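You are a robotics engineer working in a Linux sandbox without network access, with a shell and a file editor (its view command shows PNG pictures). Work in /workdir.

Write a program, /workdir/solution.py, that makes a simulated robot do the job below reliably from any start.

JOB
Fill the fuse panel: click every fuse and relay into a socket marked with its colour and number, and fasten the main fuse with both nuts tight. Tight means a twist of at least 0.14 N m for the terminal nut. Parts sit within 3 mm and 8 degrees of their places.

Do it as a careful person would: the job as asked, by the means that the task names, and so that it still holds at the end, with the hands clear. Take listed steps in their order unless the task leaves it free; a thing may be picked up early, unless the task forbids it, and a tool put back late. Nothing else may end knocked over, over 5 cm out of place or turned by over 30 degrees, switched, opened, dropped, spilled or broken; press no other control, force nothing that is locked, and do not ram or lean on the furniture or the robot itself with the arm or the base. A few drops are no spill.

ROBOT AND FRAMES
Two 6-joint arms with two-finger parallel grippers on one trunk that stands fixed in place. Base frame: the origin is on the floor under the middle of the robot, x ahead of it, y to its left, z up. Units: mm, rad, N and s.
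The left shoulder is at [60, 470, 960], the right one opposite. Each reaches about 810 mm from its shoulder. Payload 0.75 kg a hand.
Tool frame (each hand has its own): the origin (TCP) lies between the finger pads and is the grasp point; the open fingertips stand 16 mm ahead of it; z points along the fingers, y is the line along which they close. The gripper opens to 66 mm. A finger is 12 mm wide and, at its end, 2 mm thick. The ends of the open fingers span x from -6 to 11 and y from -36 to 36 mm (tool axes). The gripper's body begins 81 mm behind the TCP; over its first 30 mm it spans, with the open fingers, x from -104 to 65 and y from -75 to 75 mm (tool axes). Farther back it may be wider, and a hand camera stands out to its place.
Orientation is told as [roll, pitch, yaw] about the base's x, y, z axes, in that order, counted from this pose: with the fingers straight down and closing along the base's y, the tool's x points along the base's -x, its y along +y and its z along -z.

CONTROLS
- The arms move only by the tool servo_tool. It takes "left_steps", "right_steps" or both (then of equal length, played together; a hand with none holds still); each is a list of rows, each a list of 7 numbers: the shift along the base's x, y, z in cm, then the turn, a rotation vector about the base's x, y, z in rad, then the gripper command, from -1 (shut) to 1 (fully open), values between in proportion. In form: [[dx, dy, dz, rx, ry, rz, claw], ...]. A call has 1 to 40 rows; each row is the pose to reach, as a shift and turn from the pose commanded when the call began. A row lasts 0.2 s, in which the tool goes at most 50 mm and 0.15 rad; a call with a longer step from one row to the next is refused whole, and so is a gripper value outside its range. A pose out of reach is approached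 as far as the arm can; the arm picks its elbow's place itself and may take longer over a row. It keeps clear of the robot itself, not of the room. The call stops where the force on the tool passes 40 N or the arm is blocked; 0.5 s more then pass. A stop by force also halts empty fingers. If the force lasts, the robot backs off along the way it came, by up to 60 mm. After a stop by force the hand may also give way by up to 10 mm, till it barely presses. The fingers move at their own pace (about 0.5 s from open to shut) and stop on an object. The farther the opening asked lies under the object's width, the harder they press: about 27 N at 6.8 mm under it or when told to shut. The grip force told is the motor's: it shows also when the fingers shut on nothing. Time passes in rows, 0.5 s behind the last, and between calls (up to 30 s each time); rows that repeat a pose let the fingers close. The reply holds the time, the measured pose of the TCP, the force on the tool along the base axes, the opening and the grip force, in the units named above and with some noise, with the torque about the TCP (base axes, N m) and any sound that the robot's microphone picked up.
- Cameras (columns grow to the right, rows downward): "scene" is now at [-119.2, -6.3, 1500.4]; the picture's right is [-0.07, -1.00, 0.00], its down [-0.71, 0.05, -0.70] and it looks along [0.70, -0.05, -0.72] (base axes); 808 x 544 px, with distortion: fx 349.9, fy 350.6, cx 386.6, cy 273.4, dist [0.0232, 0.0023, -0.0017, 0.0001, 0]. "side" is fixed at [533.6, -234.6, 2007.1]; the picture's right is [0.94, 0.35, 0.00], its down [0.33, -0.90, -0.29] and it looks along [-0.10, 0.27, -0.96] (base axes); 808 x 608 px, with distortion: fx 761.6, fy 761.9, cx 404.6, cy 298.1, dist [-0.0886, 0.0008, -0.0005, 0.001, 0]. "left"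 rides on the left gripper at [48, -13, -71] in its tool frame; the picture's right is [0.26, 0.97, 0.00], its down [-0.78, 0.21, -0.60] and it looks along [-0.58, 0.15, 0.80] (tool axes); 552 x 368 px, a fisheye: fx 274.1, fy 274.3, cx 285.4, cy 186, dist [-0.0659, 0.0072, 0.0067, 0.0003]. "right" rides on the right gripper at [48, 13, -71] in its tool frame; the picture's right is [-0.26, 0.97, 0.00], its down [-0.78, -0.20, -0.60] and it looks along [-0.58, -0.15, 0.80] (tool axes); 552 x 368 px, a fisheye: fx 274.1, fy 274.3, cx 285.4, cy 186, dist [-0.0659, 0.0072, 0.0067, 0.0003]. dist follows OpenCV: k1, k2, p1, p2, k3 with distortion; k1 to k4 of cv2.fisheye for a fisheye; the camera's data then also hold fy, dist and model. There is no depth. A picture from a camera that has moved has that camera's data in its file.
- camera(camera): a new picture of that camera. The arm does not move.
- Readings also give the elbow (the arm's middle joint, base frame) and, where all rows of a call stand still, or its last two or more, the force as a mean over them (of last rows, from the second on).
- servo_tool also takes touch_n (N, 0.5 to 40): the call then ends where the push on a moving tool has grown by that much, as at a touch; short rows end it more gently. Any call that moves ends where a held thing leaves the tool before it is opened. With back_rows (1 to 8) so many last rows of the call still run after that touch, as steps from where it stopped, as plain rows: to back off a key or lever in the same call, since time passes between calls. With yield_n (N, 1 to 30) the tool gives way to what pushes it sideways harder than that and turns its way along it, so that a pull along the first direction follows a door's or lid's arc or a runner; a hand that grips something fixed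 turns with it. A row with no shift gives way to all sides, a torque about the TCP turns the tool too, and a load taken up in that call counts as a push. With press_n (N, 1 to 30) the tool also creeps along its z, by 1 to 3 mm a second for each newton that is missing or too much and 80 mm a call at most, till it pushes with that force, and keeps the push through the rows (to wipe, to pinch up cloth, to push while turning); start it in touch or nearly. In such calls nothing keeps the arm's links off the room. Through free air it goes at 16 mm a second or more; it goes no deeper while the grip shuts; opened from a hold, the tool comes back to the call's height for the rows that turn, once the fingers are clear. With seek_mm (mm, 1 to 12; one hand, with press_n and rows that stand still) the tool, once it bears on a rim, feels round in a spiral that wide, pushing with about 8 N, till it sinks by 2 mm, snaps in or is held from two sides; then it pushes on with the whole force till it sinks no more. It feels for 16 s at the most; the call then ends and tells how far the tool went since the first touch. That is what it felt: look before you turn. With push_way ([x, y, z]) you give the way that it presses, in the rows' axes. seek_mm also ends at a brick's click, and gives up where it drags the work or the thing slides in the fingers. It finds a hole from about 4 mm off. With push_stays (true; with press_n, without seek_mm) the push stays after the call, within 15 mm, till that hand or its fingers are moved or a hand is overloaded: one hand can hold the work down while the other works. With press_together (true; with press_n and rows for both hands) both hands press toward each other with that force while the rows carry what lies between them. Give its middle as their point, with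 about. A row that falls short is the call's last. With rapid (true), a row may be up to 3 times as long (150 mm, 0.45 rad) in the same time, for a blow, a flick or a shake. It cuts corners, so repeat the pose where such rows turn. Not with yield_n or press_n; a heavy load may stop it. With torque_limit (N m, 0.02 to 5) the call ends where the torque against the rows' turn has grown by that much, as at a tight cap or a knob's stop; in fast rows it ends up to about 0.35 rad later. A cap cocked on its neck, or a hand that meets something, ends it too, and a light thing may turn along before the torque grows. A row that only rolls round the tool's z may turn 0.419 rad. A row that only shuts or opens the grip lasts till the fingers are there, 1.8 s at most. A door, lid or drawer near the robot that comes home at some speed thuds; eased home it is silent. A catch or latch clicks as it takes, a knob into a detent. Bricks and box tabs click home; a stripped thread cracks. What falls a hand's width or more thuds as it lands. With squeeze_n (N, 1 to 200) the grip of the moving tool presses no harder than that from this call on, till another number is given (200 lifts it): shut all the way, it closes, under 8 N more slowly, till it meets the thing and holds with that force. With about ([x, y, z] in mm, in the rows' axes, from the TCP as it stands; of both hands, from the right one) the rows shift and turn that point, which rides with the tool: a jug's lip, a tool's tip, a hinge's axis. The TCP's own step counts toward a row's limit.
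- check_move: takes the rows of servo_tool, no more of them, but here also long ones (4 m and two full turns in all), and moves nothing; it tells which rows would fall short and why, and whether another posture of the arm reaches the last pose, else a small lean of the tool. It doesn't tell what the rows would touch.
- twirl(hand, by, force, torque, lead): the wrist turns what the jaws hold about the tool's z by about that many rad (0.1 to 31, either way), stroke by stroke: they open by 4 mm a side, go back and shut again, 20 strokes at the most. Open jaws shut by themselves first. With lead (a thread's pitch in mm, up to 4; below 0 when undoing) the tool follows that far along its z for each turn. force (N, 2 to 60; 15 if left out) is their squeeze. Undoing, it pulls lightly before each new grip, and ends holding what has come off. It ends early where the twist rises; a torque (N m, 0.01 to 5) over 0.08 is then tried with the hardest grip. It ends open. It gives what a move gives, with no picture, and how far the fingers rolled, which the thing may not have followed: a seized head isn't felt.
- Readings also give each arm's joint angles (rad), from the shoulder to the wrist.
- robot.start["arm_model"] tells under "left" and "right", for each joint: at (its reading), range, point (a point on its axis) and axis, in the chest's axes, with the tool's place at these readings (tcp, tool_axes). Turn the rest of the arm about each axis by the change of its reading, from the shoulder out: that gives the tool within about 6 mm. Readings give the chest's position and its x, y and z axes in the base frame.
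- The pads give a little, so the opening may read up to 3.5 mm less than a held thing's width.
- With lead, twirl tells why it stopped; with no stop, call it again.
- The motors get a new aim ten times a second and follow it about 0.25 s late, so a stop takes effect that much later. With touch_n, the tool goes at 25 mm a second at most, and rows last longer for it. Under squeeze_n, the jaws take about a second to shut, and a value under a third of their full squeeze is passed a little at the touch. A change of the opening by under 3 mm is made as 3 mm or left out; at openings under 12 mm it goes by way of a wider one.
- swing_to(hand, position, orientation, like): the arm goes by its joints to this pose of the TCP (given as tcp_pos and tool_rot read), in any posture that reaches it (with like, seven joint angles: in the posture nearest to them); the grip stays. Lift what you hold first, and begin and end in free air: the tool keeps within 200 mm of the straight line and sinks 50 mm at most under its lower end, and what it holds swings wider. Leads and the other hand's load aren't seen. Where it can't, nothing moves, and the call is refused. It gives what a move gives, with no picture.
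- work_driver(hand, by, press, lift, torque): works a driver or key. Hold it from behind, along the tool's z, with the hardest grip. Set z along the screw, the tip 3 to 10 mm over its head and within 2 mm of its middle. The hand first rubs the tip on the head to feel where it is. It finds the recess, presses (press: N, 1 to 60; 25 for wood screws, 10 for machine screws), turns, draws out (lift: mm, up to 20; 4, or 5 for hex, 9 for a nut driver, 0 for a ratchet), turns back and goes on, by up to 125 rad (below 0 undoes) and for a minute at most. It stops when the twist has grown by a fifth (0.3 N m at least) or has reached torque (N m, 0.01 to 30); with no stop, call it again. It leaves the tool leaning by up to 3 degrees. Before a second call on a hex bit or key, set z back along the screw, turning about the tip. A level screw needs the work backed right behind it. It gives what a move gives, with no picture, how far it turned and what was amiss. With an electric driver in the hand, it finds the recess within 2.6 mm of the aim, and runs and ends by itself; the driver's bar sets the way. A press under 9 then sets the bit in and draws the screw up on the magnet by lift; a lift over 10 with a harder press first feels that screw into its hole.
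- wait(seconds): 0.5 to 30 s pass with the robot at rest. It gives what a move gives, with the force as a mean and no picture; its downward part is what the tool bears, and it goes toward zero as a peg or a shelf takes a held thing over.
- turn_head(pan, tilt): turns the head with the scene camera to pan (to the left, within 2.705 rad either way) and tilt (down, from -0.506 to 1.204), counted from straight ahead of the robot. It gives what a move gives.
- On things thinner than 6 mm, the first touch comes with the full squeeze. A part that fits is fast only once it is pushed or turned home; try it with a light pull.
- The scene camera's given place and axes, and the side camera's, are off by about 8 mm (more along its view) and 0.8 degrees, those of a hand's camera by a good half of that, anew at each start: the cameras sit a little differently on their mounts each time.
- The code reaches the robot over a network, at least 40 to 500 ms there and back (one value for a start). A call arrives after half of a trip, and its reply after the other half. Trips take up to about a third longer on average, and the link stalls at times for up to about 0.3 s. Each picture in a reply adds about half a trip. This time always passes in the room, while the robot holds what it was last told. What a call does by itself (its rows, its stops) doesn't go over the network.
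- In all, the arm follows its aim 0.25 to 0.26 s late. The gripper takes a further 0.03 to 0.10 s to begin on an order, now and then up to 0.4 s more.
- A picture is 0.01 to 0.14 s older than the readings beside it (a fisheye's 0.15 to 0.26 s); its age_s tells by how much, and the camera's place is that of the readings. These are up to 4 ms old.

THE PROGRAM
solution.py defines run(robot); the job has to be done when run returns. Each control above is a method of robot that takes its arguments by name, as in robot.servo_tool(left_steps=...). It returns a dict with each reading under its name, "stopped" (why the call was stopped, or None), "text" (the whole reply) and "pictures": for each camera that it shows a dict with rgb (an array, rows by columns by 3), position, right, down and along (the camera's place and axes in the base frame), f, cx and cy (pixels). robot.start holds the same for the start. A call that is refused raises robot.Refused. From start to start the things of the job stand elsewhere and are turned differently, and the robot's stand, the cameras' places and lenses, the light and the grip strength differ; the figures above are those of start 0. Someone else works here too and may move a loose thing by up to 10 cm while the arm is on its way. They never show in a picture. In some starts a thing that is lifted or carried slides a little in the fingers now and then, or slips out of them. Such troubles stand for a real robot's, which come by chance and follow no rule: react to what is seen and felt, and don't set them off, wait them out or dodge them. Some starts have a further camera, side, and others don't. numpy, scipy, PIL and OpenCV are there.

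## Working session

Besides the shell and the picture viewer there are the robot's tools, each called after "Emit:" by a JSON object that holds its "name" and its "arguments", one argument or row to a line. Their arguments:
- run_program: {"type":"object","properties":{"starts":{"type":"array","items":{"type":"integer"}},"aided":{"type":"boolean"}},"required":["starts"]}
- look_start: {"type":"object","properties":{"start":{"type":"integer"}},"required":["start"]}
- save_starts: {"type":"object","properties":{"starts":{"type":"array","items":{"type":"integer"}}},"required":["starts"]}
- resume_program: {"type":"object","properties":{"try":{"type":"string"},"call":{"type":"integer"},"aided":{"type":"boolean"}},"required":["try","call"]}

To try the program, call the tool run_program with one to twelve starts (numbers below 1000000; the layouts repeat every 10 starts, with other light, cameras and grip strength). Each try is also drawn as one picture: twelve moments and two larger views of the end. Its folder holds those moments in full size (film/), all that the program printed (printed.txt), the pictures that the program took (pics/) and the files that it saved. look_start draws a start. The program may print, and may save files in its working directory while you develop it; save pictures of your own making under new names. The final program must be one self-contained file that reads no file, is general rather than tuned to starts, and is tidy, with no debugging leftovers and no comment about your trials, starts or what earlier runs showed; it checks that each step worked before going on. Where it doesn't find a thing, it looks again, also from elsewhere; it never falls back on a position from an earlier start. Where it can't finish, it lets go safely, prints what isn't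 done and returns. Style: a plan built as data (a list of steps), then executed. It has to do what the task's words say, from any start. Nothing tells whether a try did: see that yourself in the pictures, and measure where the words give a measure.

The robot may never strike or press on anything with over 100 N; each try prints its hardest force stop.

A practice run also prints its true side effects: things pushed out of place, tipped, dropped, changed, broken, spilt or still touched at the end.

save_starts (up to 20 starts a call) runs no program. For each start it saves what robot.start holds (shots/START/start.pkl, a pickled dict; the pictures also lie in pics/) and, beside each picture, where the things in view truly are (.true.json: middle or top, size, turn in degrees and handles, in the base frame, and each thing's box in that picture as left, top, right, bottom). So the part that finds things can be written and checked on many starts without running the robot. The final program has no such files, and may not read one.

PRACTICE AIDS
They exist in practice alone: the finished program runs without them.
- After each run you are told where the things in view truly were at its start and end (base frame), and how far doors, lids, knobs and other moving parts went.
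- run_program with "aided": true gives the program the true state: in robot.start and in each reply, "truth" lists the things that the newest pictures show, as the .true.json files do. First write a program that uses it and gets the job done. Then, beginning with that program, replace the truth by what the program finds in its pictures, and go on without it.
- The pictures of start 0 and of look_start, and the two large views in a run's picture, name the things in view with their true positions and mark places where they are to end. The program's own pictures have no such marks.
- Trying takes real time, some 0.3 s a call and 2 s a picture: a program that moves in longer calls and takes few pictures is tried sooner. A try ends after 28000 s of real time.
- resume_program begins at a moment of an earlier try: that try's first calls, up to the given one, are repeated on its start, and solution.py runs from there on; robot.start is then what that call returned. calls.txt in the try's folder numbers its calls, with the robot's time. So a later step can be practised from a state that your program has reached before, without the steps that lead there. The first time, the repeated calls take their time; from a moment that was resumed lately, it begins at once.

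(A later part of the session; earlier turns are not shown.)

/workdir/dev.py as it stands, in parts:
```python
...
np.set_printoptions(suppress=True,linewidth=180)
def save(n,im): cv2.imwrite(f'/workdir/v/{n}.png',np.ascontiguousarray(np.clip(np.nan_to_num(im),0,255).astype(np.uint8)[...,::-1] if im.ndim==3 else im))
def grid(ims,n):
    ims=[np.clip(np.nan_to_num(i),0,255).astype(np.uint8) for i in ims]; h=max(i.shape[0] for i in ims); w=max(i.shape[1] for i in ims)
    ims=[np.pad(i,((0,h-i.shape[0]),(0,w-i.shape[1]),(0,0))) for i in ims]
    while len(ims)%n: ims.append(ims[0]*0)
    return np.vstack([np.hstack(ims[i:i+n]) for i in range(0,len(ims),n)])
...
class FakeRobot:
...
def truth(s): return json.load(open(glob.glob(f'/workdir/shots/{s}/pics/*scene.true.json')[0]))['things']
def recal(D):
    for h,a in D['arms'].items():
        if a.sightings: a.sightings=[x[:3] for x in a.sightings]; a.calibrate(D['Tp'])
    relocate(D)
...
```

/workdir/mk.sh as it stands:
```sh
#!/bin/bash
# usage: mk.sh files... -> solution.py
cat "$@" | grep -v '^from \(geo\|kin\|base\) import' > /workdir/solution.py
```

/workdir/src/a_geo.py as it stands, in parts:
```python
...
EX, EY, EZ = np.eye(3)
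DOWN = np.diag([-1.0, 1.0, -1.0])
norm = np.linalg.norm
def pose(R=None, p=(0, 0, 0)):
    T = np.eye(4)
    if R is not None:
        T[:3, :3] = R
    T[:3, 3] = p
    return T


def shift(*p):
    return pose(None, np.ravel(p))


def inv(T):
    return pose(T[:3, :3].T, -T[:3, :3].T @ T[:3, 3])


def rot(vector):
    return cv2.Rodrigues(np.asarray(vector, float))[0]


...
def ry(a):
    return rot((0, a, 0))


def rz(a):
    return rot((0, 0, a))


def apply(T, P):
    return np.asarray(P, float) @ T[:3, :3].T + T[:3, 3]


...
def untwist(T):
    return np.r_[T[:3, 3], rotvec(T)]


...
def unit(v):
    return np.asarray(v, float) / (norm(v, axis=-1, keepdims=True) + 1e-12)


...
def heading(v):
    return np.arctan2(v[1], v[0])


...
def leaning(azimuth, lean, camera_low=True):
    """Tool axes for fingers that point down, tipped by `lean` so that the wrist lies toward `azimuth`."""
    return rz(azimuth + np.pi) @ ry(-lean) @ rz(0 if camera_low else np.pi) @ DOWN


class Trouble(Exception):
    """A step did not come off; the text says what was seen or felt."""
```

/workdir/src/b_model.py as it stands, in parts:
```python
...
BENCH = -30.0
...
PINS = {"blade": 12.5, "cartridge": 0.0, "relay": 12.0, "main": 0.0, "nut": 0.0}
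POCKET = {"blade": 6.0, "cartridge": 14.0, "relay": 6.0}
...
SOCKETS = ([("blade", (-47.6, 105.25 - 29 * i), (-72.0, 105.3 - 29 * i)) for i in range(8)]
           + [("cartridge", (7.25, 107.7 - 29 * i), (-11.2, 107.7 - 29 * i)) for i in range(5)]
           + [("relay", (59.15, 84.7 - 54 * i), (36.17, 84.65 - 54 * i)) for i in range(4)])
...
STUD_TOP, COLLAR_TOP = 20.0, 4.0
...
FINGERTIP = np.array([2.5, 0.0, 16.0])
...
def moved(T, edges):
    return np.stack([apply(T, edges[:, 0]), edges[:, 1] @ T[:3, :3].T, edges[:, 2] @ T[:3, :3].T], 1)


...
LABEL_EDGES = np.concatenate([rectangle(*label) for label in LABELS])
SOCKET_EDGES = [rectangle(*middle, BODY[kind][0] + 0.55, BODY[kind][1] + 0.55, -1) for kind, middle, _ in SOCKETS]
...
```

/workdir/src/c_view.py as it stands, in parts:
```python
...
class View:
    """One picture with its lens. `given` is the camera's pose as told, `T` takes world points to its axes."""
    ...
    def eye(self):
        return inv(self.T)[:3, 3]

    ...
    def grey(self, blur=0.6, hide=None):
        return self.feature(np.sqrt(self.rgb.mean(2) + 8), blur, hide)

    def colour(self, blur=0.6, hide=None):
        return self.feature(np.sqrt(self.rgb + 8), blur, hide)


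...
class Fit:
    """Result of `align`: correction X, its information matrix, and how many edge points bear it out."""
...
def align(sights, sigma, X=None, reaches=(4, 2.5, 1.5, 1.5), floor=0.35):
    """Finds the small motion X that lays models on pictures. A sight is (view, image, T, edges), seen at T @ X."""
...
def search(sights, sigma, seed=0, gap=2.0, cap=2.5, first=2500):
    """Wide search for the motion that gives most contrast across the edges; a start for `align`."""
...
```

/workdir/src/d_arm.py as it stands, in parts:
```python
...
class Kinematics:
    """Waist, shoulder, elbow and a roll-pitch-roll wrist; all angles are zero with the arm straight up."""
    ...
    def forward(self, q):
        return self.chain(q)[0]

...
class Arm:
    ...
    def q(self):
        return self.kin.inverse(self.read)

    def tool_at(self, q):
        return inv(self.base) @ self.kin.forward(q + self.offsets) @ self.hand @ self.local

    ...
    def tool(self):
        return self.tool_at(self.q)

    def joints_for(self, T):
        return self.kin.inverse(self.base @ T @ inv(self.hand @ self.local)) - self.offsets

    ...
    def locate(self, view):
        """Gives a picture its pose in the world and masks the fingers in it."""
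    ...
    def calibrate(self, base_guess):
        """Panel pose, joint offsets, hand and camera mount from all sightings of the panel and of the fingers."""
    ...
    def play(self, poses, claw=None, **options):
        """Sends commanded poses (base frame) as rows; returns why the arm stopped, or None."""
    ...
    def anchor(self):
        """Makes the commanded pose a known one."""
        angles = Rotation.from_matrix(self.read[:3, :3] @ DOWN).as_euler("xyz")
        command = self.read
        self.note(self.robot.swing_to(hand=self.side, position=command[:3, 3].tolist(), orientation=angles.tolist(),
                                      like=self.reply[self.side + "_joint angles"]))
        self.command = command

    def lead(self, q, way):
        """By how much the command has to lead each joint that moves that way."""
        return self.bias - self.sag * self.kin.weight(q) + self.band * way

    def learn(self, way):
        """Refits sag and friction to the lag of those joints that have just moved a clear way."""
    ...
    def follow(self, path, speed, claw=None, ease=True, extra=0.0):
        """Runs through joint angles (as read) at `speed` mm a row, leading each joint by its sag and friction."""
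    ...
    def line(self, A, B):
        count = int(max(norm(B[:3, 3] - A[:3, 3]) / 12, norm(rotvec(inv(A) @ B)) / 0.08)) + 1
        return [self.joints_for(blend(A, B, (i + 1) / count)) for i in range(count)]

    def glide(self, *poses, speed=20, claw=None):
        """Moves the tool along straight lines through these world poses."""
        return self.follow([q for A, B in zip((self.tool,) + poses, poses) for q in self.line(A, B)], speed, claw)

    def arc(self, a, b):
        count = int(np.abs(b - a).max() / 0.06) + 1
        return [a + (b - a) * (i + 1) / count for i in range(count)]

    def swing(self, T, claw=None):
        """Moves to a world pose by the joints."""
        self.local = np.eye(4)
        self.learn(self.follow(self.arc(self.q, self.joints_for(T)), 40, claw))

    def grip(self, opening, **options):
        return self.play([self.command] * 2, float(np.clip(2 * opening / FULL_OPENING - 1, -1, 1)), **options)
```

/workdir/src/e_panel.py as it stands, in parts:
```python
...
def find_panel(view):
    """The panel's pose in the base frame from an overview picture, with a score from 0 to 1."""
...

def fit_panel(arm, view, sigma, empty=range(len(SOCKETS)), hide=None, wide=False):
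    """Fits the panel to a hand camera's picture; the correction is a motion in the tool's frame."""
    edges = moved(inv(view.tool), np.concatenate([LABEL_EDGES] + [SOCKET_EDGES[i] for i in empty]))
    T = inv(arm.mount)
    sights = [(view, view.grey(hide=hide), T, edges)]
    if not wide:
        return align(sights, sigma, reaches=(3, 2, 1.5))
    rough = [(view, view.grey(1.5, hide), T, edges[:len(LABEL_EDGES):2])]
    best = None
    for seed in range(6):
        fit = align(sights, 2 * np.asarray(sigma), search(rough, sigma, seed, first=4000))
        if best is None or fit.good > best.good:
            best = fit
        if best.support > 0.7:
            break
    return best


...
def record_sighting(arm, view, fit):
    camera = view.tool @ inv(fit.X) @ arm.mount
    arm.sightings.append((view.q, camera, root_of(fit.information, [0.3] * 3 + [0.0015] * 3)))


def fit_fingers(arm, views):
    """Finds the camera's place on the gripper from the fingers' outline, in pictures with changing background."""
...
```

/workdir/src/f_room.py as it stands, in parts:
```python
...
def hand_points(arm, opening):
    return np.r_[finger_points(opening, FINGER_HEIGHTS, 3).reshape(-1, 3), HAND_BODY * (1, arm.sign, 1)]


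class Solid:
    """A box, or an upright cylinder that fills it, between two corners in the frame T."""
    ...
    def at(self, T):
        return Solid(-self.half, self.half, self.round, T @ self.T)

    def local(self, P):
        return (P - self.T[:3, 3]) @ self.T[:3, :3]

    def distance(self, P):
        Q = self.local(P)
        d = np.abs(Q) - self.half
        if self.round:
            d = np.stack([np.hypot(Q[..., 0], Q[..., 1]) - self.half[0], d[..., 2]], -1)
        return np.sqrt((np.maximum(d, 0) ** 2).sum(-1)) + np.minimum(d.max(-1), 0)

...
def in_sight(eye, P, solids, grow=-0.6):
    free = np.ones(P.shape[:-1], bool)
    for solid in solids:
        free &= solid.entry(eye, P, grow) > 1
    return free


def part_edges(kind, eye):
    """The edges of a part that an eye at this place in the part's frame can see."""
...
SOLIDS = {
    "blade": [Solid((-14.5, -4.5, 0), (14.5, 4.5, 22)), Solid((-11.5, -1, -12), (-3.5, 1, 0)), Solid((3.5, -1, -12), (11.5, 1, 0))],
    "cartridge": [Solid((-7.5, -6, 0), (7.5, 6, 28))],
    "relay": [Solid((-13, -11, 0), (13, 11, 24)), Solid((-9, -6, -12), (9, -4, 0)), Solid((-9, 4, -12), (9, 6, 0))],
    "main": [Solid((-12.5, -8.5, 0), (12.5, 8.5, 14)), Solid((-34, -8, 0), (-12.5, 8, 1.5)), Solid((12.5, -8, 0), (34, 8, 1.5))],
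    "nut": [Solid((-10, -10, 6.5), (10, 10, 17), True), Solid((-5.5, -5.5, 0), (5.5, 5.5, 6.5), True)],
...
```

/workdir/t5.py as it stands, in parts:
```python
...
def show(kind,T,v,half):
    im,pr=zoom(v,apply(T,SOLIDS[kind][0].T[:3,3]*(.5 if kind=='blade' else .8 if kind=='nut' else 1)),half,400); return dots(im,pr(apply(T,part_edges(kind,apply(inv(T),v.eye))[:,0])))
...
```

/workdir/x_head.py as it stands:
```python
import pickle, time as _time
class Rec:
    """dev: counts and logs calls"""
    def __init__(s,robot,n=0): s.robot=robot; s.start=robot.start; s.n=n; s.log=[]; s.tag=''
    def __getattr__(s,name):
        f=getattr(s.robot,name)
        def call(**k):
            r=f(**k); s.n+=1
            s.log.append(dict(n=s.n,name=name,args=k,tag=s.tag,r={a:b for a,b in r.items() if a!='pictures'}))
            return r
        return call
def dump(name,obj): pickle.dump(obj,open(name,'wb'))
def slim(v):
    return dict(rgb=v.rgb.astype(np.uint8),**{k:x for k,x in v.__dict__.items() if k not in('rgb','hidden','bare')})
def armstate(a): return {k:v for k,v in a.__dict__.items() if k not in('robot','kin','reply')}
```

View /workdir/v/a.png

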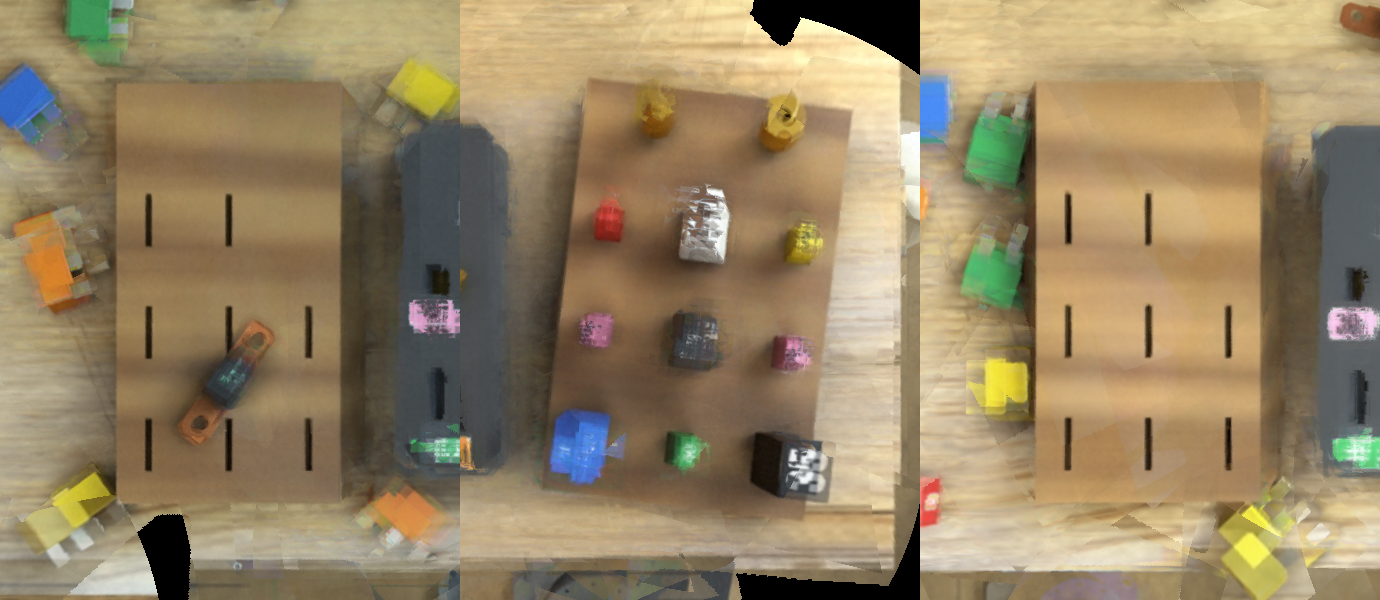

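```bash
cd /workdir
cat > src/g_plan.py <<'E'
# ----------------------------------------------------------------------------------------------
# The things on the bench, and ways to get a part from where it is to where it belongs.
# ----------------------------------------------------------------------------------------------

class Part:
    def __init__(self, kind, colour, T):
        self.kind, self.colour, self.T = kind, colour, T
        self.home = None

    @property
    def name(self):
        return f"{self.colour} {self.kind}"

    @property
    def middle(self):
        return apply(self.T, SOLIDS[self.kind][0].T[:3, 3])

    def solids(self):
        return [solid.at(self.T) for solid in SOLIDS[self.kind]]


class Room:
    def __init__(self):
        self.parts = []
        self.bench = Solid((-600, -900, -90), (900, 900, BENCH))
        self.panel = Solid((-84, -124, BENCH), (84, 124, 0))
        self.holders = {}
        self.studs = [Solid((x - r, y - r, 0), (x + r, y + r, top), True)
                      for x, y in STUDS for r, top in ((3, STUD_TOP), (9, COLLAR_TOP))]
        self.beyond = Solid((205, -500, BENCH), (600, 600, 250))

    def supports(self):
        return [self.bench, self.panel, *self.holders.values()]

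    def solids(self, but=None):
        return self.supports() + self.studs + [s for part in self.parts if part is not but for s in part.solids()]

    def height(self, P):
        """Height of the bench, panel or holder under these points."""
        z = np.full(np.shape(P)[:-1], BENCH)
        for solid in self.supports()[1:]:
            inside = (np.abs(solid.local(P)[..., :2]) < solid.half[:2]).all(-1)
            z = np.where(inside, solid.T[2, 3] + solid.half[2], z)
        return z

    def gaps(self, P, but=None, most=14.0):
        """Distance of each point from the nearest thing, up to `most`."""
        flat = P.reshape(-1, 3)
        gap = np.minimum(most, 205 - flat[:, 0] + np.maximum(flat[:, 2] - 250, 0))
        low = np.flatnonzero(flat[:, 2] < 36 + most)
        Q, near = np.ascontiguousarray(flat[low].T), np.full(len(low), most)
        for solid in self.solids(but):
            span = np.abs(solid.T[:3, :3]) @ solid.half + most
            close = np.flatnonzero(np.abs(Q[1] - solid.T[1, 3]) < span[1])
            close = close[(np.abs(Q[0, close] - solid.T[0, 3]) < span[0]) & (Q[2, close] < solid.T[2, 3] + span[2])]
            near[close] = np.minimum(near[close], solid.distance(Q[:, close].T))
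        gap[low] = np.minimum(gap[low], near)
        return gap.reshape(P.shape[:-1])

    def leeway(self, arm, tools, opening, but=None):
        """Room that the gripper has to spare in each of these poses; its body needs more than its tips."""
        points = hand_points(arm, opening)
        need = np.interp(-points[:, 2], (-16, -5, 70), (0.3, 2.0, 7.0))
        P = points @ np.swapaxes(tools[:, :3, :3], 1, 2) + tools[:, None, :3, 3]
        return (self.gaps(P, but) - need).min(1)


def skewed(axis, about, angle):
    return rot(np.multiply(about, np.radians(angle))) @ axis


# Ways to pinch each kind: closing axis, width, middle between the fingertips, extra cost, fit for fitting the part.
PINCHES = {
    "blade": [(EX, 29, (0, 0, 14), 0, True), (EY, 9, (0, 0, 15), 0, True), (EZ, 34, (7.5, 0, 5), 3, False)]
    + [(skewed(EX, EY, a), 29 / np.cos(np.radians(a)), (0, 0, 12), abs(a) / 6, False) for a in (-24, -12, 12, 24)],
    "cartridge": [(EX, 15, (0, 0, 21), 0, True), (EY, 12, (0, 0, 21), 0, True), (EZ, 28, (0, 0, 14), 2, False)],
    "relay": [(EX, 26, (0, 0, 15), 0, True), (EY, 22, (0, 0, 15), 0, True)]
    + [(skewed(EX, EZ, a), 34, (0, 0, 15), 2.5, True) for a in (-40.2, 40.2)],
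    "main": [(EY, 17, (0, 0, 8), 0, True), (EX, 25, (0, 0, 9), 1, True)],
    "nut": [(EX, 20, (0, 0, 11.5), 0, True)],
}
SYMMETRY = {"blade": 2, "cartridge": 2, "relay": 2, "main": 2, "nut": 24}
APPROACH_GAP, RELEASE_GAP = 5.0, 3.5


class Grasps:
    """Tool poses in a part's frame, all of one width."""

    def __init__(self, G, width, cost=0.0, fits=True):
        self.G, self.width, self.cost, self.fits = np.asarray(G), width, cost, fits


def grasps_of(kind):
    groups = []
    for axis, width, middle, cost, fits in PINCHES[kind]:
        back = unit(np.cross(axis, (0.0, 1.0, 0.0) if abs(axis[1]) < 0.5 else (1.0, 0.0, 0.0)))
        G = []
        for angle, side in itertools.product(np.radians(np.arange(0, 360, 3)), (-1, 1)):
            z = -rot(axis * angle) @ back
            R = np.c_[np.cross(side * axis, z), side * axis, z]
            G.append(pose(R, middle - R @ (FINGERTIP - EZ)))
        groups.append(Grasps(G, width, cost, fits))
    return groups


def hold_costs(room, arm, part, poses, grasps):
    """Cost of holding the part with each grasp (columns) in each pose (rows); infinite where it cannot be done."""
    poses = np.asarray(poses)
    costs = np.full((len(poses), len(grasps.G)), np.inf)
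    up = poses[:, 2, :3]
    level = (np.abs(up @ grasps.G[:, :3, 1].T) < 0.2) & (up @ grasps.G[:, :3, 2].T < -0.55)
    i, j = np.nonzero(level)
    if len(i):
        tools = poses[i] @ grasps.G[j]
        slack = np.minimum(arm.slack(tools), arm.slack(shift(0, 0, 25) @ tools) + 4)
        i, j, tools, slack = (a[slack > 0] for a in (i, j, tools, slack))
    if len(i):
        leeway = room.leeway(arm, tools, grasps.width + 2 * APPROACH_GAP, part)
        lean = np.arccos(np.clip(-tools[:, 2, 2], -1, 1))
        cost = grasps.cost / 2 + 3 * np.exp(-slack / 12) + 2 * np.exp(-leeway / 1.5) + lean ** 2
        costs[i, j] = np.where(leeway > 0, cost, np.inf)
    return costs


def alike(kind, T):
    """All poses in which the part looks and fits the same."""
    return [T @ pose(rz(2 * np.pi * k / SYMMETRY[kind])) for k in range(SYMMETRY[kind])]


def resting(kind, R, x, y, z):
    """The pose with these axes in which the part rests on a surface at height z, its middle over (x, y)."""
    points = np.concatenate([solid.points(50) for solid in SOLIDS[kind]]) @ R.T
    middle = (points.min(0) + points.max(0)) / 2
    return pose(R, (x - middle[0], y - middle[1], z - points[:, 2].min()))


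E
cat > src/h_look.py <<'E'
# ----------------------------------------------------------------------------------------------
# Measuring parts in pictures.
# ----------------------------------------------------------------------------------------------

def part_sights(kind, T, views, solids, blur=0.6):
    sights = []
    for view in views:
        edges = part_edges(kind, apply(inv(T), view.eye))
        edges = edges[in_sight(view.eye, apply(T, edges[:, 0]), solids)]
        if len(edges):
            sights.append((view, view.colour(blur), view.T @ T, edges))
    return sights


def fit_part(kind, T, views, solids, frame, sigma, wide=True):
    """Fits a part's pose to pictures; `sigma` bounds the correction along and about the axes of `frame`."""
    F = inv(T) @ frame
    sights = [(view, image, S @ F, moved(inv(F), edges)) for view, image, S, edges in part_sights(kind, T, views, solids)]
    if not sights:
        return T, Fit(np.eye(4), np.zeros((6, 6)), 0, 0)
    starts = [None] + ([search(sights, sigma, first=1200)] if wide else [])
    fit = max((align(sights, sigma, X, reaches=(3, 2, 1.5, 1.5), floor=0.2) for X in starts), key=lambda fit: fit.good)
    return frame @ fit.X @ inv(frame) @ T, fit


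E
python - <<'E'
s=open('/workdir/src/e_panel.py').read()
s=s.replace('''def fit_panel(arm, view, sigma, empty=range(len(SOCKETS)), hide=None, wide=False):''','''def fit_panel(arm, view, sigma, solids=(), wide=False):''')
s=s.replace('''    edges = moved(inv(view.tool), np.concatenate([LABEL_EDGES] + [SOCKET_EDGES[i] for i in empty]))
    T = inv(arm.mount)
    sights = [(view, view.grey(hide=hide), T, edges)]''','''    edges = np.concatenate([LABEL_EDGES] + SOCKET_EDGES)
    edges = moved(inv(view.tool), edges[in_sight(view.eye, edges[:, 0], solids, 1.5)])
    T = inv(arm.mount)
    sights = [(view, view.grey(), T, edges)]''').replace("view.grey(1.5, hide)","view.grey(1.5)")
open('/workdir/src/e_panel.py','w').write(s)
E
cat > x_lib.py <<'E'
M6=np.array([1,1,1,1e3,1e3,1e3])
np.set_printoptions(suppress=True,linewidth=200)
def lowest(arm,T): return apply(T,hand_points(arm,66))[:,2].min()
def viewpose(arm,rng,target,dist,floor,lean=(0,.9),aim=.25):
    sh=apply(inv(arm.base),arm.kin.shoulder)
    for k in range(6000):
        R=leaning(heading(sh-target)+rng.uniform(-1.2,1.2),rng.uniform(*lean),rng.random()<.6)@rz(rng.normal()*.3)
        ray=R@unit(arm.mount[:3,2]*(1,0,1)+(-0.0,0,.1)+rng.normal(size=3)*aim)
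        if ray[2]>-.6+k/20000: continue
        T=pose(R,target-ray*(rng.uniform(*dist)+k/60)-R@arm.mount[:3,3])
        if arm.slack(T)>10 and lowest(arm,T)>floor and abs(arm.joints_for(T)[3])<2: return T
def go(arm,T,floor=45,claw=None):
    arm.local=np.eye(4)
    def lifted(T,h):
        U=shift(0,0,max(0,h-lowest(arm,T)))@T; sh=apply(inv(arm.base),arm.kin.shoulder); d=unit((sh-U[:3,3])*(1,1,0))
        for k in range(40):
            if arm.slack(U)>min(0,arm.slack(T)): break
            U=shift(d*2)@U
        return U
    for up in (0,20,50,90):
        A,B=lifted(arm.tool,floor+up),lifted(T,floor+up)
        path=arm.arc(arm.joints_for(A),arm.joints_for(B))
        if min(lowest(arm,arm.tool_at(q)) for q in path)>floor-6: break
    arm.learn(arm.follow(arm.line(arm.tool,A)+path+arm.line(B,T),35,claw))
class X:
    def __init__(s,robot,sides=('left','right')):
        s.robot=robot=Rec(robot); st=robot.start; s.V=[]; s.room=Room(); s.rng=np.random.default_rng(0); s.held=None
        s.arms={h:Arm(robot,h) for h in('left','right')}
        for h,a in s.arms.items():
            a.anchor(); a.park=pose(DOWN,(380,a.sign*500,1020)); a.swing(a.park)
        sc,s.Tp=find_panel(View(robot.camera(camera='scene')['pictures']['scene']))
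        for h in sides:
            a=s.arms[h]; a.base=s.Tp; vs=[]; rng=s.rng
            Ts=[viewpose(a,rng,np.array([rng.uniform(-30,30),rng.uniform(-50,50)+a.sign*20,0]),(120,190),55 if i<4 else 35,aim=.15) for i in range(9)]
            for i,T in enumerate(Ts):
                go(a,T,55,1 if i%2==0 else -.5); v=a.look(); vs.append(v); n=len(a.sightings)
                f=fit_panel(a,v,[14]*3+[.04]*3 if n==0 else [5]*3+[.025]*3 if n<4 else [2]*3+[.01]*3,wide=n<5)
                if f.support>.5: record_sighting(a,v,f)
                if i==8: fit_fingers(a,vs)
                if a.sightings: rms=a.calibrate(s.Tp)
            s.park(a)
        tr=st['truth']; s.truth0=tr
        carts={}
        for t in tr:
            k=t['name'].split(); kind='main' if k[0]=='main' else k[1]; c=np.array(t['centre'])-s.arms[sides[0]].base[:3,3]*(1,1,0)-(0,0,830); yaw=np.radians(t['yaw'])
            if kind=='blade': T=pose(rz(yaw)@ry(np.pi/2)@rz(np.pi/2),(*c[:2],-25.5))@shift(0,0,-5)
            elif kind=='main': T=pose(rz(yaw),c-(0,0,7))
            else: T=pose(rz(yaw+np.pi/2),(*c[:2],-25 if kind=='cartridge' else -11))
            s.room.parts.append(Part(kind,k[0],T))
        g=[p for p in s.room.parts if p.name=='green cartridge'][0]; F=pose(g.T[:3,:3],g.T[:3,3]*(1,1,0))
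        s.room.parts+=[Part('relay','blue',F@shift(0,48,-11)),Part('relay','black',F@shift(54,0,-11)),Part('nut','brass',F@shift(163,32,-11)),Part('nut','brass',F@shift(163,-32,-11))]
        s.room.holders={'tray':Solid((-103,-66,BENCH),(103,66,-11),T=F@shift(77,0,0)),'block':Solid((-104,-56,BENCH),(104,56,-11),T=shift(4.2,215.5,0))}
    def save(s,name):
        d={k:v for k,v in s.__dict__.items() if k not in('robot','V','arms','room')}
        d['room']=dict(parts=[dict(p.__dict__) for p in s.room.parts],holders={k:(v.T,v.half) for k,v in s.room.holders.items()})
        d['arms']={h:dict(armstate(a),kin=a.kin.__dict__,reply={k:v for k,v in a.reply.items() if k not in('pictures','truth')}) for h,a in s.arms.items()}; d['n']=s.robot.n
        dump(name+'.pkl',d); print('checkpoint',name,'call',s.robot.n)
    @staticmethod
    def load(robot,path):
        d=pickle.load(open(path,'rb')); s=X.__new__(X); s.__dict__.update(d); s.robot=Rec(robot,d['n']); s.V=[]; s.room=Room()
        for p in d['room']['parts']: q=Part.__new__(Part); q.__dict__.update(p); s.room.parts.append(q)
        s.room.holders={k:Solid(-h,h,T=T) for k,(T,h) in d['room']['holders'].items()}
        s.arms={}
        for h,st in d['arms'].items():
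            a=Arm.__new__(Arm); a.__dict__.update(st); a.robot=s.robot; a.kin=Kinematics.__new__(Kinematics); a.kin.__dict__.update(st['kin']); s.arms[h]=a
        return s
    def finish(s): dump('log.pkl',dict(V=[slim(v) for v in s.V],log=s.robot.log,arms={h:armstate(a) for h,a in s.arms.items()},Tp=s.Tp))
    def park(s,a): go(a,inv(a.base)@a.park,60,1)
    def part(s,name,k=0): return [p for p in s.room.parts if p.name==name][k]
    def look(s,a,tag='',held=None,part=None):
        v=a.look(); v.h=a.side; v.tag=tag; s.V.append(v); v.held=held
        sol=s.room.solids(held and held[0])[2:]+([x.at(v.tool@held[1]) for x in SOLIDS[held[0].kind]] if held else [])
        f=fit_panel(a,v,[1.5]*3+[.006]*3,sol)
        if f.good>60 and f.support>.6:
            record_sighting(a,v,f); a.calibrate(s.Tp); a.locate(v)
            f=fit_panel(a,v,[.7]*3+[.003]*3,sol); a.local=inv(f.X); a.locate(v)
        v.pf=(f.good,f.seen,untwist(f.X))
        if held: v.held=(held[0].kind,held[1])
        return v
    def refit(s,p,vs,sig=(3,3,.7,.005,.005,.04)):
        T,f=fit_part(p.kind,p.T,vs,s.room.solids(p),shift(p.middle),sig); p.T=T; vs[-1].fit=(p.kind,T,f.good,f.seen); return f
    def inhand(s,a,p,H,v,sig=(1.5,.5,1.5,.02,.06,.03)):
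        T,f=fit_part(p.kind,v.tool@H,[v],s.room.solids(p),v.tool@shift(FINGERTIP),sig); v.fit=(p.kind,T,f.good,f.seen)
        print('  inhand',p.name,f.good,f.seen,(untwist(f.X)*M6).round(1),'sd',(np.sqrt(np.diag(np.linalg.inv(f.information+np.diag(1/np.square(sig)))))*M6).round(1),'panel',v.pf[:2],v.pf[2][:3].round(1)); return inv(v.tool)@T
    def choose(s,a,p,goals,which=None,filt=None):
        best=(np.inf,None,None,None)
        for n,g in enumerate(grasps_of(p.kind)):
            if which is not None and n not in which: continue
            starts=alike(p.kind,p.T) if p.kind=='nut' else [p.T]
            c0=hold_costs(s.room,a,p,starts,g); c=c0.min(0)+(hold_costs(s.room,a,p,goals,g) if goals else np.zeros((1,1)))
            if filt: c=c+filt(g.G)
            i,j=np.unravel_index(c.argmin(),c.shape)
            if c[i,j]<best[0]: best=(c[i,j],g.G[j],g.width,goals[i] if goals else None,starts[c0[:,j].argmin()])
        if best[1] is None: raise Trouble('no grasp '+p.name)
        p.T=best[4]; T=p.T@best[1]
        print(p.name,'cost',round(best[0],1),'w',best[2],'lean',round(np.degrees(np.arccos(-T[2,2]))),'az',round(np.degrees(heading(-T[:3,2]))),'camlow',T[2,0]<0)
        return best[1:4]
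    def tiperr(s,a,T): return (apply(a.tool,FINGERTIP)-apply(T,FINGERTIP)).round(1)
    def pick(s,a,p,G,w,lift=30):
        claw=2*(w+2*APPROACH_GAP+2)/66-1
        go(a,shift(0,0,32)@p.T@G,35,min(1,claw+.4)); v=s.look(a,'pre'); T0=p.T; f=s.refit(p,[v]); 
        a.glide(shift(0,0,14)@p.T@G,speed=10,claw=claw); v2=s.look(a,'pre2'); T1=p.T; f=s.refit(p,[v2],(1,1,.7,.005,.005,.02))
        a.glide(p.T@G,speed=5); e=s.tiperr(a,p.T@G)
        a.grip(0); e2=s.tiperr(a,p.T@G); H=inv(a.tool)@p.T
        H=shift(0,-apply(H,apply(G,FINGERTIP))[1],0)@H
        print('  pick',f.good,f.seen,(T1-T0)[:3,3].round(1),(p.T-T1)[:3,3].round(1),'err',e,e2,'open',a.opening,a.reply[a.side+'_grip_force'])
        a.glide(shift(0,0,lift)@a.tool,speed=6); v=s.look(a,'held',(p,H))
        return s.inhand(a,p,H,v)
    def say(s,a,T,H,tag):
        e=untwist(inv(T)@a.tool@H); print('  ',tag,(e*M6).round(1),'F',a.force,'open',a.opening,'|',a.reply['stopped'],'|',{k:v for k,v in a.reply.items() if not k.startswith(('left','right','chest','head','truth','text','pictures','stopped'))})
    def hover(s,a,p,H,goal,h):
        go(a,shift(0,0,h+22)@goal@inv(H),45); a.glide(shift(0,0,h+8)@goal@inv(H),speed=8); v=s.look(a,'hover',(p,H)); return s.inhand(a,p,H,v,(.7,.4,.7,.01,.03,.02))
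    def press(s,a,**k):
        a.play([a.command]*k.pop('rows',3),push_way=[0,0,-1],**k); a.command=a.kin.forward(a.q+a.lead(a.q,0))
    def leave(s,a,w):
        a.grip(w+2*RELEASE_GAP); a.glide(shift(0,0,30)@a.tool,speed=8); c=a.command; q=a.q; a.anchor()
def socket_pose(i): k,m,_=SOCKETS[i]; return shift(*m,-POCKET[k])
E
cat > e8.py <<'E'
def run(robot):
    x=X(robot,('left',)); a=x.arms['left']; x.save('c0')
    try:
      for name,k,i in(('blue relay',0,15),('pink cartridge',0,11),('green blade',0,6),('yellow blade',0,4),('blue blade',0,2),('orange blade',0,3)):
        p=x.part(name,k)
        try: G,w,goal=x.choose(a,p,alike(p.kind,socket_pose(i)),(0,1))
        except Trouble as e: print(e); continue
        H=x.pick(a,p,G,w); top=POCKET[p.kind]+PINS[p.kind]
        H=x.hover(a,p,H,goal,top)
        a.glide(shift(0,0,top-(0 if p.kind=='cartridge' else 6))@goal@inv(H),speed=4); x.say(a,goal,H,'down')
        for n in range(2):
            x.press(a,press_n=20,seek_mm=3); x.say(a,goal,H,'seek')
        print(a.reply['text'][:150].replace('\n',' ')) if name=='blue relay' else 0
        v=x.look(a,'in',(p,H)); H=x.inhand(a,p,H,v); x.say(a,goal,H,'seen'); p.T=a.tool@H
        x.leave(a,w); v=x.look(a,'after'); f=x.refit(p,[v],(1,1,3,.05,.05,.03)); print('  after',f.good,f.seen,(untwist(inv(goal)@p.T)*M6).round(1))
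    finally: x.finish()
E
./mk.sh src/*.py x_head.py x_lib.py e8.py; cat > t9.py <<'E'
from dev import *
exec(open('x_head.py').read()); exec(open('x_lib.py').read())
for s in (1,6,8,9,4,7):
    x=X.__new__(X); x.room=Room(); a=Arm(FakeRobot(s),'left'); a.base=shift(478,132,830); x.arms={'left':a}; sides=('left',); st={'truth':truth(s)}
    src=open('x_lib.py').read(); body=src[src.index("        tr=st['truth']"):src.index("    def save")]
    import textwrap; exec(textwrap.dedent(body),globals(),dict(s=x,st=st,sides=sides)) if 0 else None
    g=dict(globals(),s=x); exec(textwrap.dedent(body),g)
    t=time.time(); print('--',s)
    for name,k,i in(('blue relay',0,15),('pink cartridge',0,11),('green blade',0,6),('yellow blade',0,4),('blue blade',0,2),('orange blade',0,3)):
        p=x.part(name,k)
        try: x.choose(a,p,alike(p.kind,socket_pose(i)),(0,1))
        except Trouble as e: pass
    print(round(time.time()-t,1))
    if s==6:
        D=load(6,6); recal(D); p=x.part('green blade'); v=min((v for v in D['V'] if v.tag=='close'),key=lambda v:norm(v.eye-p.middle))
        from t5 import show
        T,f=fit_part('blade',p.T,[v],x.room.solids(p),shift(p.middle),(3,3,.7,.005,.005,.04)); print(f.good,f.seen,untwist(f.X)); ims=[show('blade',p.T,v,25),show('blade',T,v,25)]
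        p=x.part('blue blade'); v=min((v for v in D['V'] if v.tag=='close'),key=lambda v:norm(v.eye-p.middle))
        T,f=fit_part('blade',p.T,[v],x.room.solids(p),shift(p.middle),(3,3,.7,.005,.005,.04)); print(f.good,f.seen,untwist(f.X)); save('a',grid(ims+[show('blade',T,v,25)],3))
E
python t9.py
```

```text
-- 1
blue relay cost 0.9 w 26 lean 33 az 100 camlow False
pink cartridge cost 1.9 w 15 lean 39 az 100 camlow False
0.5
-- 6
blue relay cost 1.0 w 26 lean 33 az 98 camlow False
pink cartridge cost 2.5 w 15 lean 42 az 98 camlow True
blue blade cost 3.9 w 29 lean 39 az -89 camlow True
0.5
100 120 [-0.57661197  1.38759768 -0.79230669 -0.00061712 -0.00187735 -0.0033684 ]
66 96 [ 1.23983818  1.36706202  0.19608068  0.0017407  -0.00123801  0.0151264 ]
-- 8
blue relay cost 0.7 w 26 lean 27 az 90 camlow False
pink cartridge cost 1.7 w 15 lean 36 az 90 camlow False
yellow blade cost 4.5 w 29 lean 39 az -131 camlow True
blue blade cost 3.4 w 29 lean 36 az -64 camlow False
0.5
-- 9
blue relay cost 0.9 w 26 lean 33 az 95 camlow False
pink cartridge cost 2.2 w 15 lean 39 az 95 camlow False
green blade cost 3.6 w 29 lean 39 az -23 camlow False
0.5
-- 4
blue relay cost 0.7 w 22 lean 27 az 172 camlow False
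pink cartridge cost 2.1 w 12 lean 39 az 172 camlow True
blue blade cost 3.1 w 29 lean 36 az 49 camlow False
orange blade cost 3.7 w 29 lean 42 az -88 camlow True
0.5
-- 7
blue relay cost 1.4 w 26 lean 39 az 94 camlow False
blue blade cost 3.7 w 29 lean 36 az 118 camlow False
orange blade cost 5.3 w 29 lean 42 az 157 camlow False
0.5
```

View /workdir/v/a.png

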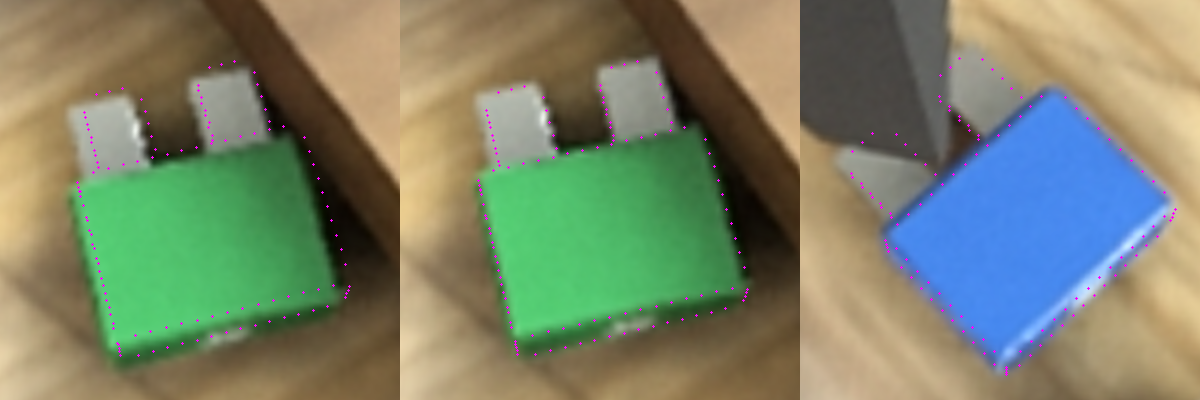

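```bash
cd /workdir && sed -i 's/Solid((-11.5, -1, -12), (-3.5, 1, 0)), Solid((3.5, -1, -12), (11.5, 1, 0))/Solid((-12, -1, -12), (-4, 1, 0)), Solid((4, -1, -12), (12, 1, 0))/' src/f_room.py && ./mk.sh src/*.py x_head.py x_lib.py e8.py
```

```text
(no output)
```

Emit:
{"name": "run_program", "arguments": {
  "starts": [4,8],
  "aided": true
}}

```text
start 4: the program ran to its end; ended at 281 s after 100 calls; force stops 0; side effects: panel blade2 is still touched; picture: runs/008_start4/film.png
truly, at the start (base frame, mm): main fuse middle [568.0, 294.0, 826.0], turned 160.0 degrees; green blade fuse middle [609.0, 225.0, 804.0], turned -152.0 degrees; yellow blade fuse middle [627.0, 367.0, 804.0], turned -180.0 degrees; blue blade fuse middle [478.0, 451.0, 804.0], turned 49.0 degrees; orange blade fuse middle [591.0, 465.0, 804.0], turned -88.0 degrees; yellow blade fuse middle [607.0, 166.0, 804.0], turned 9.0 degrees; red blade fuse middle [427.0, 494.0, 804.0], turned 102.0 degrees; green blade fuse middle [360.0, 240.0, 804.0], turned 92.0 degrees; orange blade fuse middle [358.0, 400.0, 804.0], turned 75.0 degrees; pink cartridge fuse middle [474.0, -42.0, 819.0], turned -98.0 degrees; yellow cartridge fuse middle [514.0, -145.0, 819.0], turned -98.0 degrees; green cartridge fuse middle [413.0, -82.0, 819.0], turned -98.0 degrees; pink cartridge fuse middle [460.0, -137.0, 819.0], turned -98.0 degrees; red cartridge fuse middle [527.0, -50.0, 819.0], turned -98.0 degrees; black relay middle [407.0, -130.0, 825.0], turned -98.0 degrees; white relay middle [520.0, -98.0, 825.0], turned -98.0 degrees
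truly, at the end (base frame, mm): main fuse middle [568.0, 294.0, 826.0], turned 160.0 degrees; green blade fuse middle [609.0, 225.0, 804.0], turned -152.0 degrees; yellow blade fuse middle [627.0, 367.0, 804.0], turned -180.0 degrees; blue blade fuse middle [430.0, 181.0, 835.0], turned -89.0 degrees; orange blade fuse middle [432.0, 150.0, 828.0], turned -89.0 degrees; yellow blade fuse middle [607.0, 166.0, 804.0], turned 9.0 degrees; red blade fuse middle [427.0, 494.0, 804.0], turned 102.0 degrees; green blade fuse middle [360.0, 240.0, 804.0], turned 92.0 degrees; orange blade fuse middle [358.0, 400.0, 804.0], turned 75.0 degrees; pink cartridge fuse middle [486.0, 152.0, 833.0], turned -91.0 degrees; yellow cartridge fuse middle [513.0, -146.0, 819.0], turned -98.0 degrees; green cartridge fuse middle [413.0, -84.0, 819.0], turned -98.0 degrees; pink cartridge fuse middle [460.0, -138.0, 819.0], turned -98.0 degrees; red cartridge fuse middle [527.0, -51.0, 819.0], turned -98.0 degrees; black relay middle [406.0, -131.0, 825.0], turned -98.0 degrees; white relay middle [520.0, -98.0, 825.0], turned -98.0 degrees
e
  pick 75 101 [9.2 1.4 0.2] [ 0.   0.1 -0.2] err [2.6 0.7 1.4] [2.7 1.  1. ] open 27.7 33.5
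  inhand blue blade 71 80 [-0.5  0.2 -0.5  9.3 -9.5  7.1] sd [ 0.2  0.1  0.4 11.5  8.1  7.5] panel (0, 0) [0. 0. 0.]
  inhand blue blade 68 80 [-0.3 -0.2  0.8  4.  71.  -5.9] sd [0.2 0.1 0.3 8.  7.8 6.7] panel (244, 379) [ 0.1  0.4 -0.7]
   down [-0.3  0.1 12.3 -0.7 -1.4 -2.4] F [ 1.8 -0.4  3. ] open 27.7 | None | {'t': 189.5}
   seek [ -1.1   3.    4.6 -65.2 -14.2  11.5] F [ 0.13  0.49 10.23] open 27.9 | stopped in row 3 (left hand): it sank and bears again, or is held from two sides; the commanded pose is now the measured one | {'t': 200.1, 'the left tool went since the first touch': [-1.7, 4.7, -7.0]}
   seek [ -0.2   3.3   4.1 -83.2 -22.9  31.4] F [-0.69 -0.78 10.32] open 27.9 | None | {'t': 217.7, 'the left tool went since the first touch': [0.5, 0.4, -0.5]}
  inhand blue blade 34 34 [ -1.1  -0.1  -0.2   5.1  -2.4 -16.7] sd [ 0.3  0.1  0.6 18.4  8.4 12.4] panel (205, 397) [-0.  -0.1 -0.1]
   seen [ -0.2   1.1   6.  -86.8  -6.4  36.2] F [-0.69 -0.78 10.32] open 27.9 | None | {'t': 217.7, 'the left tool went since the first touch': [0.5, 0.4, -0.5]}
  after 55 66 [ -0.8   1.7   5.8  54.2 -49.3  60.6]
orange blade cost 4.0 w 29 lean 39 az -88 camlow True
  pick 57 84 [ 9.4  1.3 -0. ] [0.  0.4 0.3] err [ 3.5 -1.   3.6] [ 3.1 -0.5  2.4] open 27.7 32.9
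  inhand orange blade 36 52 [ -0.3  -0.2   0.8   8.9 -11.2 -20. ] sd [0.4 0.1 0.8 9.3 5.5 6.2] panel (0, 0) [0. 0. 0.]
  inhand orange blade 38 52 [ 0.2 -0.  -0.4 -0.8  4.3  8.7] sd [0.3 0.1 0.6 6.9 3.5 4.8] panel (323, 356) [-0.   0.2 -0.3]
   down [ 0.3  1.  11.5  1.7  4.1 -0.5] F [-0.2 -0.8  2.9] open 27.7 | None | {'t': 248.5}
   seek [ 2.4  2.3 -0.7 50.7 -9.3 21.3] F [-0.66  0.35 11.44] open 27.7 | stopped in row 3 (left hand): it sank and bears again, or is held from two sides; the commanded pose is now the measured one | {'t': 258.1, 'the left tool went since the first touch': [-0.2, 0.1, -8.2], 'heard': 'snap'}
   seek [  2.7   1.3  -1.4  20.9 -20.6  39.5] F [-2.66  1.47 10.11] open 27.7 | None | {'t': 275.6, 'the left tool went since the first touch': [-0.5, 0.4, -1.0]}
  inhand orange blade 30 30 [ 1.3  0.  -0.9 -4.1 22.   3.9] sd [ 0.3  0.1  0.6 18.4 33.2  9.7] panel (268, 282) [-0.1  0.1 -0.2]
   seen [  1.   -0.2  -0.2   2.4 -20.2  34.1] F [-2.66  1.47 10.11] open 27.7 | None | {'t': 275.6, 'the left tool went since the first touch': [-0.5, 0.4, -1.0]}
  after 41 43 [  1.4  -0.3   0.9 -19.5 -45.3  36.3]

start 8: the program ran to its end; ended at 270 s after 100 calls; force stops 0; side effects: none; picture: runs/008_start8/film.png
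truly, at the start (base frame, mm): main fuse middle [430.0, 329.0, 826.0], turned 101.0 degrees; green blade fuse middle [431.0, 458.0, 804.0], turned -13.0 degrees; yellow blade fuse middle [369.0, 473.0, 804.0], turned -131.0 degrees; blue blade fuse middle [548.0, 471.0, 804.0], turned -64.0 degrees; orange blade fuse middle [615.0, 216.0, 804.0], turned -20.0 degrees; yellow blade fuse middle [489.0, 475.0, 804.0], turned -138.0 degrees; red blade fuse middle [610.0, 371.0, 804.0], turned 171.0 degrees; green blade fuse middle [595.0, 263.0, 804.0], turned -128.0 degrees; orange blade fuse middle [358.0, 192.0, 804.0], turned 83.0 degrees; pink cartridge fuse middle [488.0, -29.0, 819.0], turned -90.0 degrees; yellow cartridge fuse middle [541.0, -126.0, 819.0], turned -90.0 degrees; green cartridge fuse middle [434.0, -77.0, 819.0], turned -90.0 degrees; pink cartridge fuse middle [487.0, -125.0, 819.0], turned -90.0 degrees; red cartridge fuse middle [542.0, -30.0, 819.0], turned -90.0 degrees; black relay middle [433.0, -125.0, 825.0], turned -90.0 degrees; white relay middle [542.0, -78.0, 825.0], turned -90.0 degrees
truly, at the end (base frame, mm): main fuse middle [430.0, 329.0, 826.0], turned 101.0 degrees; green blade fuse middle [431.0, 458.0, 804.0], turned -13.0 degrees; yellow blade fuse middle [429.0, 138.0, 833.0], turned -69.0 degrees; blue blade fuse middle [432.0, 179.0, 828.0], turned -91.0 degrees; orange blade fuse middle [615.0, 216.0, 804.0], turned -20.0 degrees; yellow blade fuse middle [489.0, 475.0, 804.0], turned -138.0 degrees; red blade fuse middle [610.0, 371.0, 804.0], turned 171.0 degrees; green blade fuse middle [595.0, 263.0, 804.0], turned -128.0 degrees; orange blade fuse middle [358.0, 192.0, 804.0], turned 83.0 degrees; pink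 cartridge fuse middle [486.0, 152.0, 833.0], turned -88.0 degrees; yellow cartridge fuse middle [540.0, -124.0, 819.0], turned -90.0 degrees; green cartridge fuse middle [433.0, -75.0, 819.0], turned -90.0 degrees; pink cartridge fuse middle [486.0, -123.0, 819.0], turned -90.0 degrees; red cartridge fuse middle [541.0, -28.0, 819.0], turned -90.0 degrees; black relay middle [432.0, -123.0, 825.0], turned -90.0 degrees; white relay middle [540.0, -75.0, 825.0], turned -90.0 degrees
1.9 0.2 0.2] open 28.1 29.6
  inhand yellow blade 43 47 [-0.6 -0.3  0.6  1.3  0.4  2.7] sd [ 0.5  0.2  0.9 13.3  4.   9. ] panel (0, 0) [0. 0. 0.]
  inhand yellow blade 42 47 [  0.3  -0.1  -0.    3.3 -36.8   0.3] sd [0.3 0.1 0.5 8.5 3.4 6.3] panel (296, 312) [0. 0. 0.]
   down [-1.3  0.3 12.4  0.8  1.5 -2.3] F [ 0.4 -0.9  4.7] open 28.1 | None | {'t': 175.1}
   seek [  0.7  -1.6  12.3 -30.  -14.6  45.3] F [ 0.79  0.33 10.13] open 28.1 | None | {'t': 192.4, 'the left tool went since the first touch': [-0.1, -0.6, -0.5]}
   seek [ -1.   -2.5  12.2 -24.1  -9.5  38.7] F [ 2.49  0.98 10.25] open 28.1 | None | {'t': 209.5, 'the left tool went since the first touch': [-0.3, -1.0, 0.1]}
  inhand yellow blade 39 41 [  0.    0.   -0.    3.1 -12.   -4.3] sd [ 0.5  0.2  0.9 12.9  5.2  8.2] panel (297, 308) [ 0.2 -0.  -0.1]
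   seen [ -2.3  -3.3  11.7 -13.5  -7.6  45.5] F [ 2.49  0.98 10.25] open 28.1 | None | {'t': 209.5, 'the left tool went since the first touch': [-0.3, -1.0, 0.1]}
  after 22 39 [ -1.   -5.4  16.3 -32.4 -13.3  12.6]
blue blade cost 3.4 w 29 lean 36 az -64 camlow False
  pick 108 120 [-1.2  1.  -0.4] [ 0.6 -0.2  0.6] err [-0.1  0.8  0.9] [-1.7 -0.7  0.5] open 28.1 30.3
  inhand blue blade 80 92 [ 0.6 -0.1  0.5 -1.4 25.8  6.5] sd [ 0.2  0.1  0.4 10.1  7.6  6.8] panel (0, 0) [0. 0. 0.]
  inhand blue blade 65 78 [ -0.1   0.    0.2   4.8 -24.3  -6.5] sd [ 0.2  0.1  0.4  7.6 12.5  6. ] panel (248, 402) [-0.1  0.3 -0.6]
   down [-0.2  0.3 11.5 -4.2  0.3  2.3] F [0.7 0.7 3.4] open 28.1 | None | {'t': 236.8}
   seek [  0.1  -0.1   2.6 -23.7   9.1 -15.5] F [-4.82  2.66 10.55] open 28.1 | None | {'t': 254.6, 'the left tool went since the first touch': [-0.2, -0.2, -2.3]}
   seek [ -0.1  -0.1  -1.4 -56.   -2.6 -33.9] F [-7.61  0.37 11.32] open 28.1 | stopped in row 3 (left hand): it sank and bears again, or is held from two sides; the commanded pose is now the measured one | {'t': 264.9, 'the left tool went since the first touch': [0.3, 0.7, -4.6], 'heard': 'snap'}
  inhand blue blade 23 29 [ -0.2   0.2  -0.4   5.7  11.3 -20.6] sd [ 0.5  0.2  0.7 17.7 10.4 14.2] panel (190, 327) [ 0.1 -0.1  0.4]
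   seen [  0.6  -1.4  -0.6 -42.   18.  -27.8] F [-7.61  0.37 11.32] open 28.1 | stopped in row 3 (left hand): it sank and bears again, or is held from two sides; the commanded pose is now the measured one | {'t': 264.9, 'the left tool went since the first touch': [0.3, 0.7, -4.6], 'heard': 'snap'}
  after 48 59 [  0.9   1.4  -1.5 190.3  -7.4  -8.8]
no grasp orange blade
```

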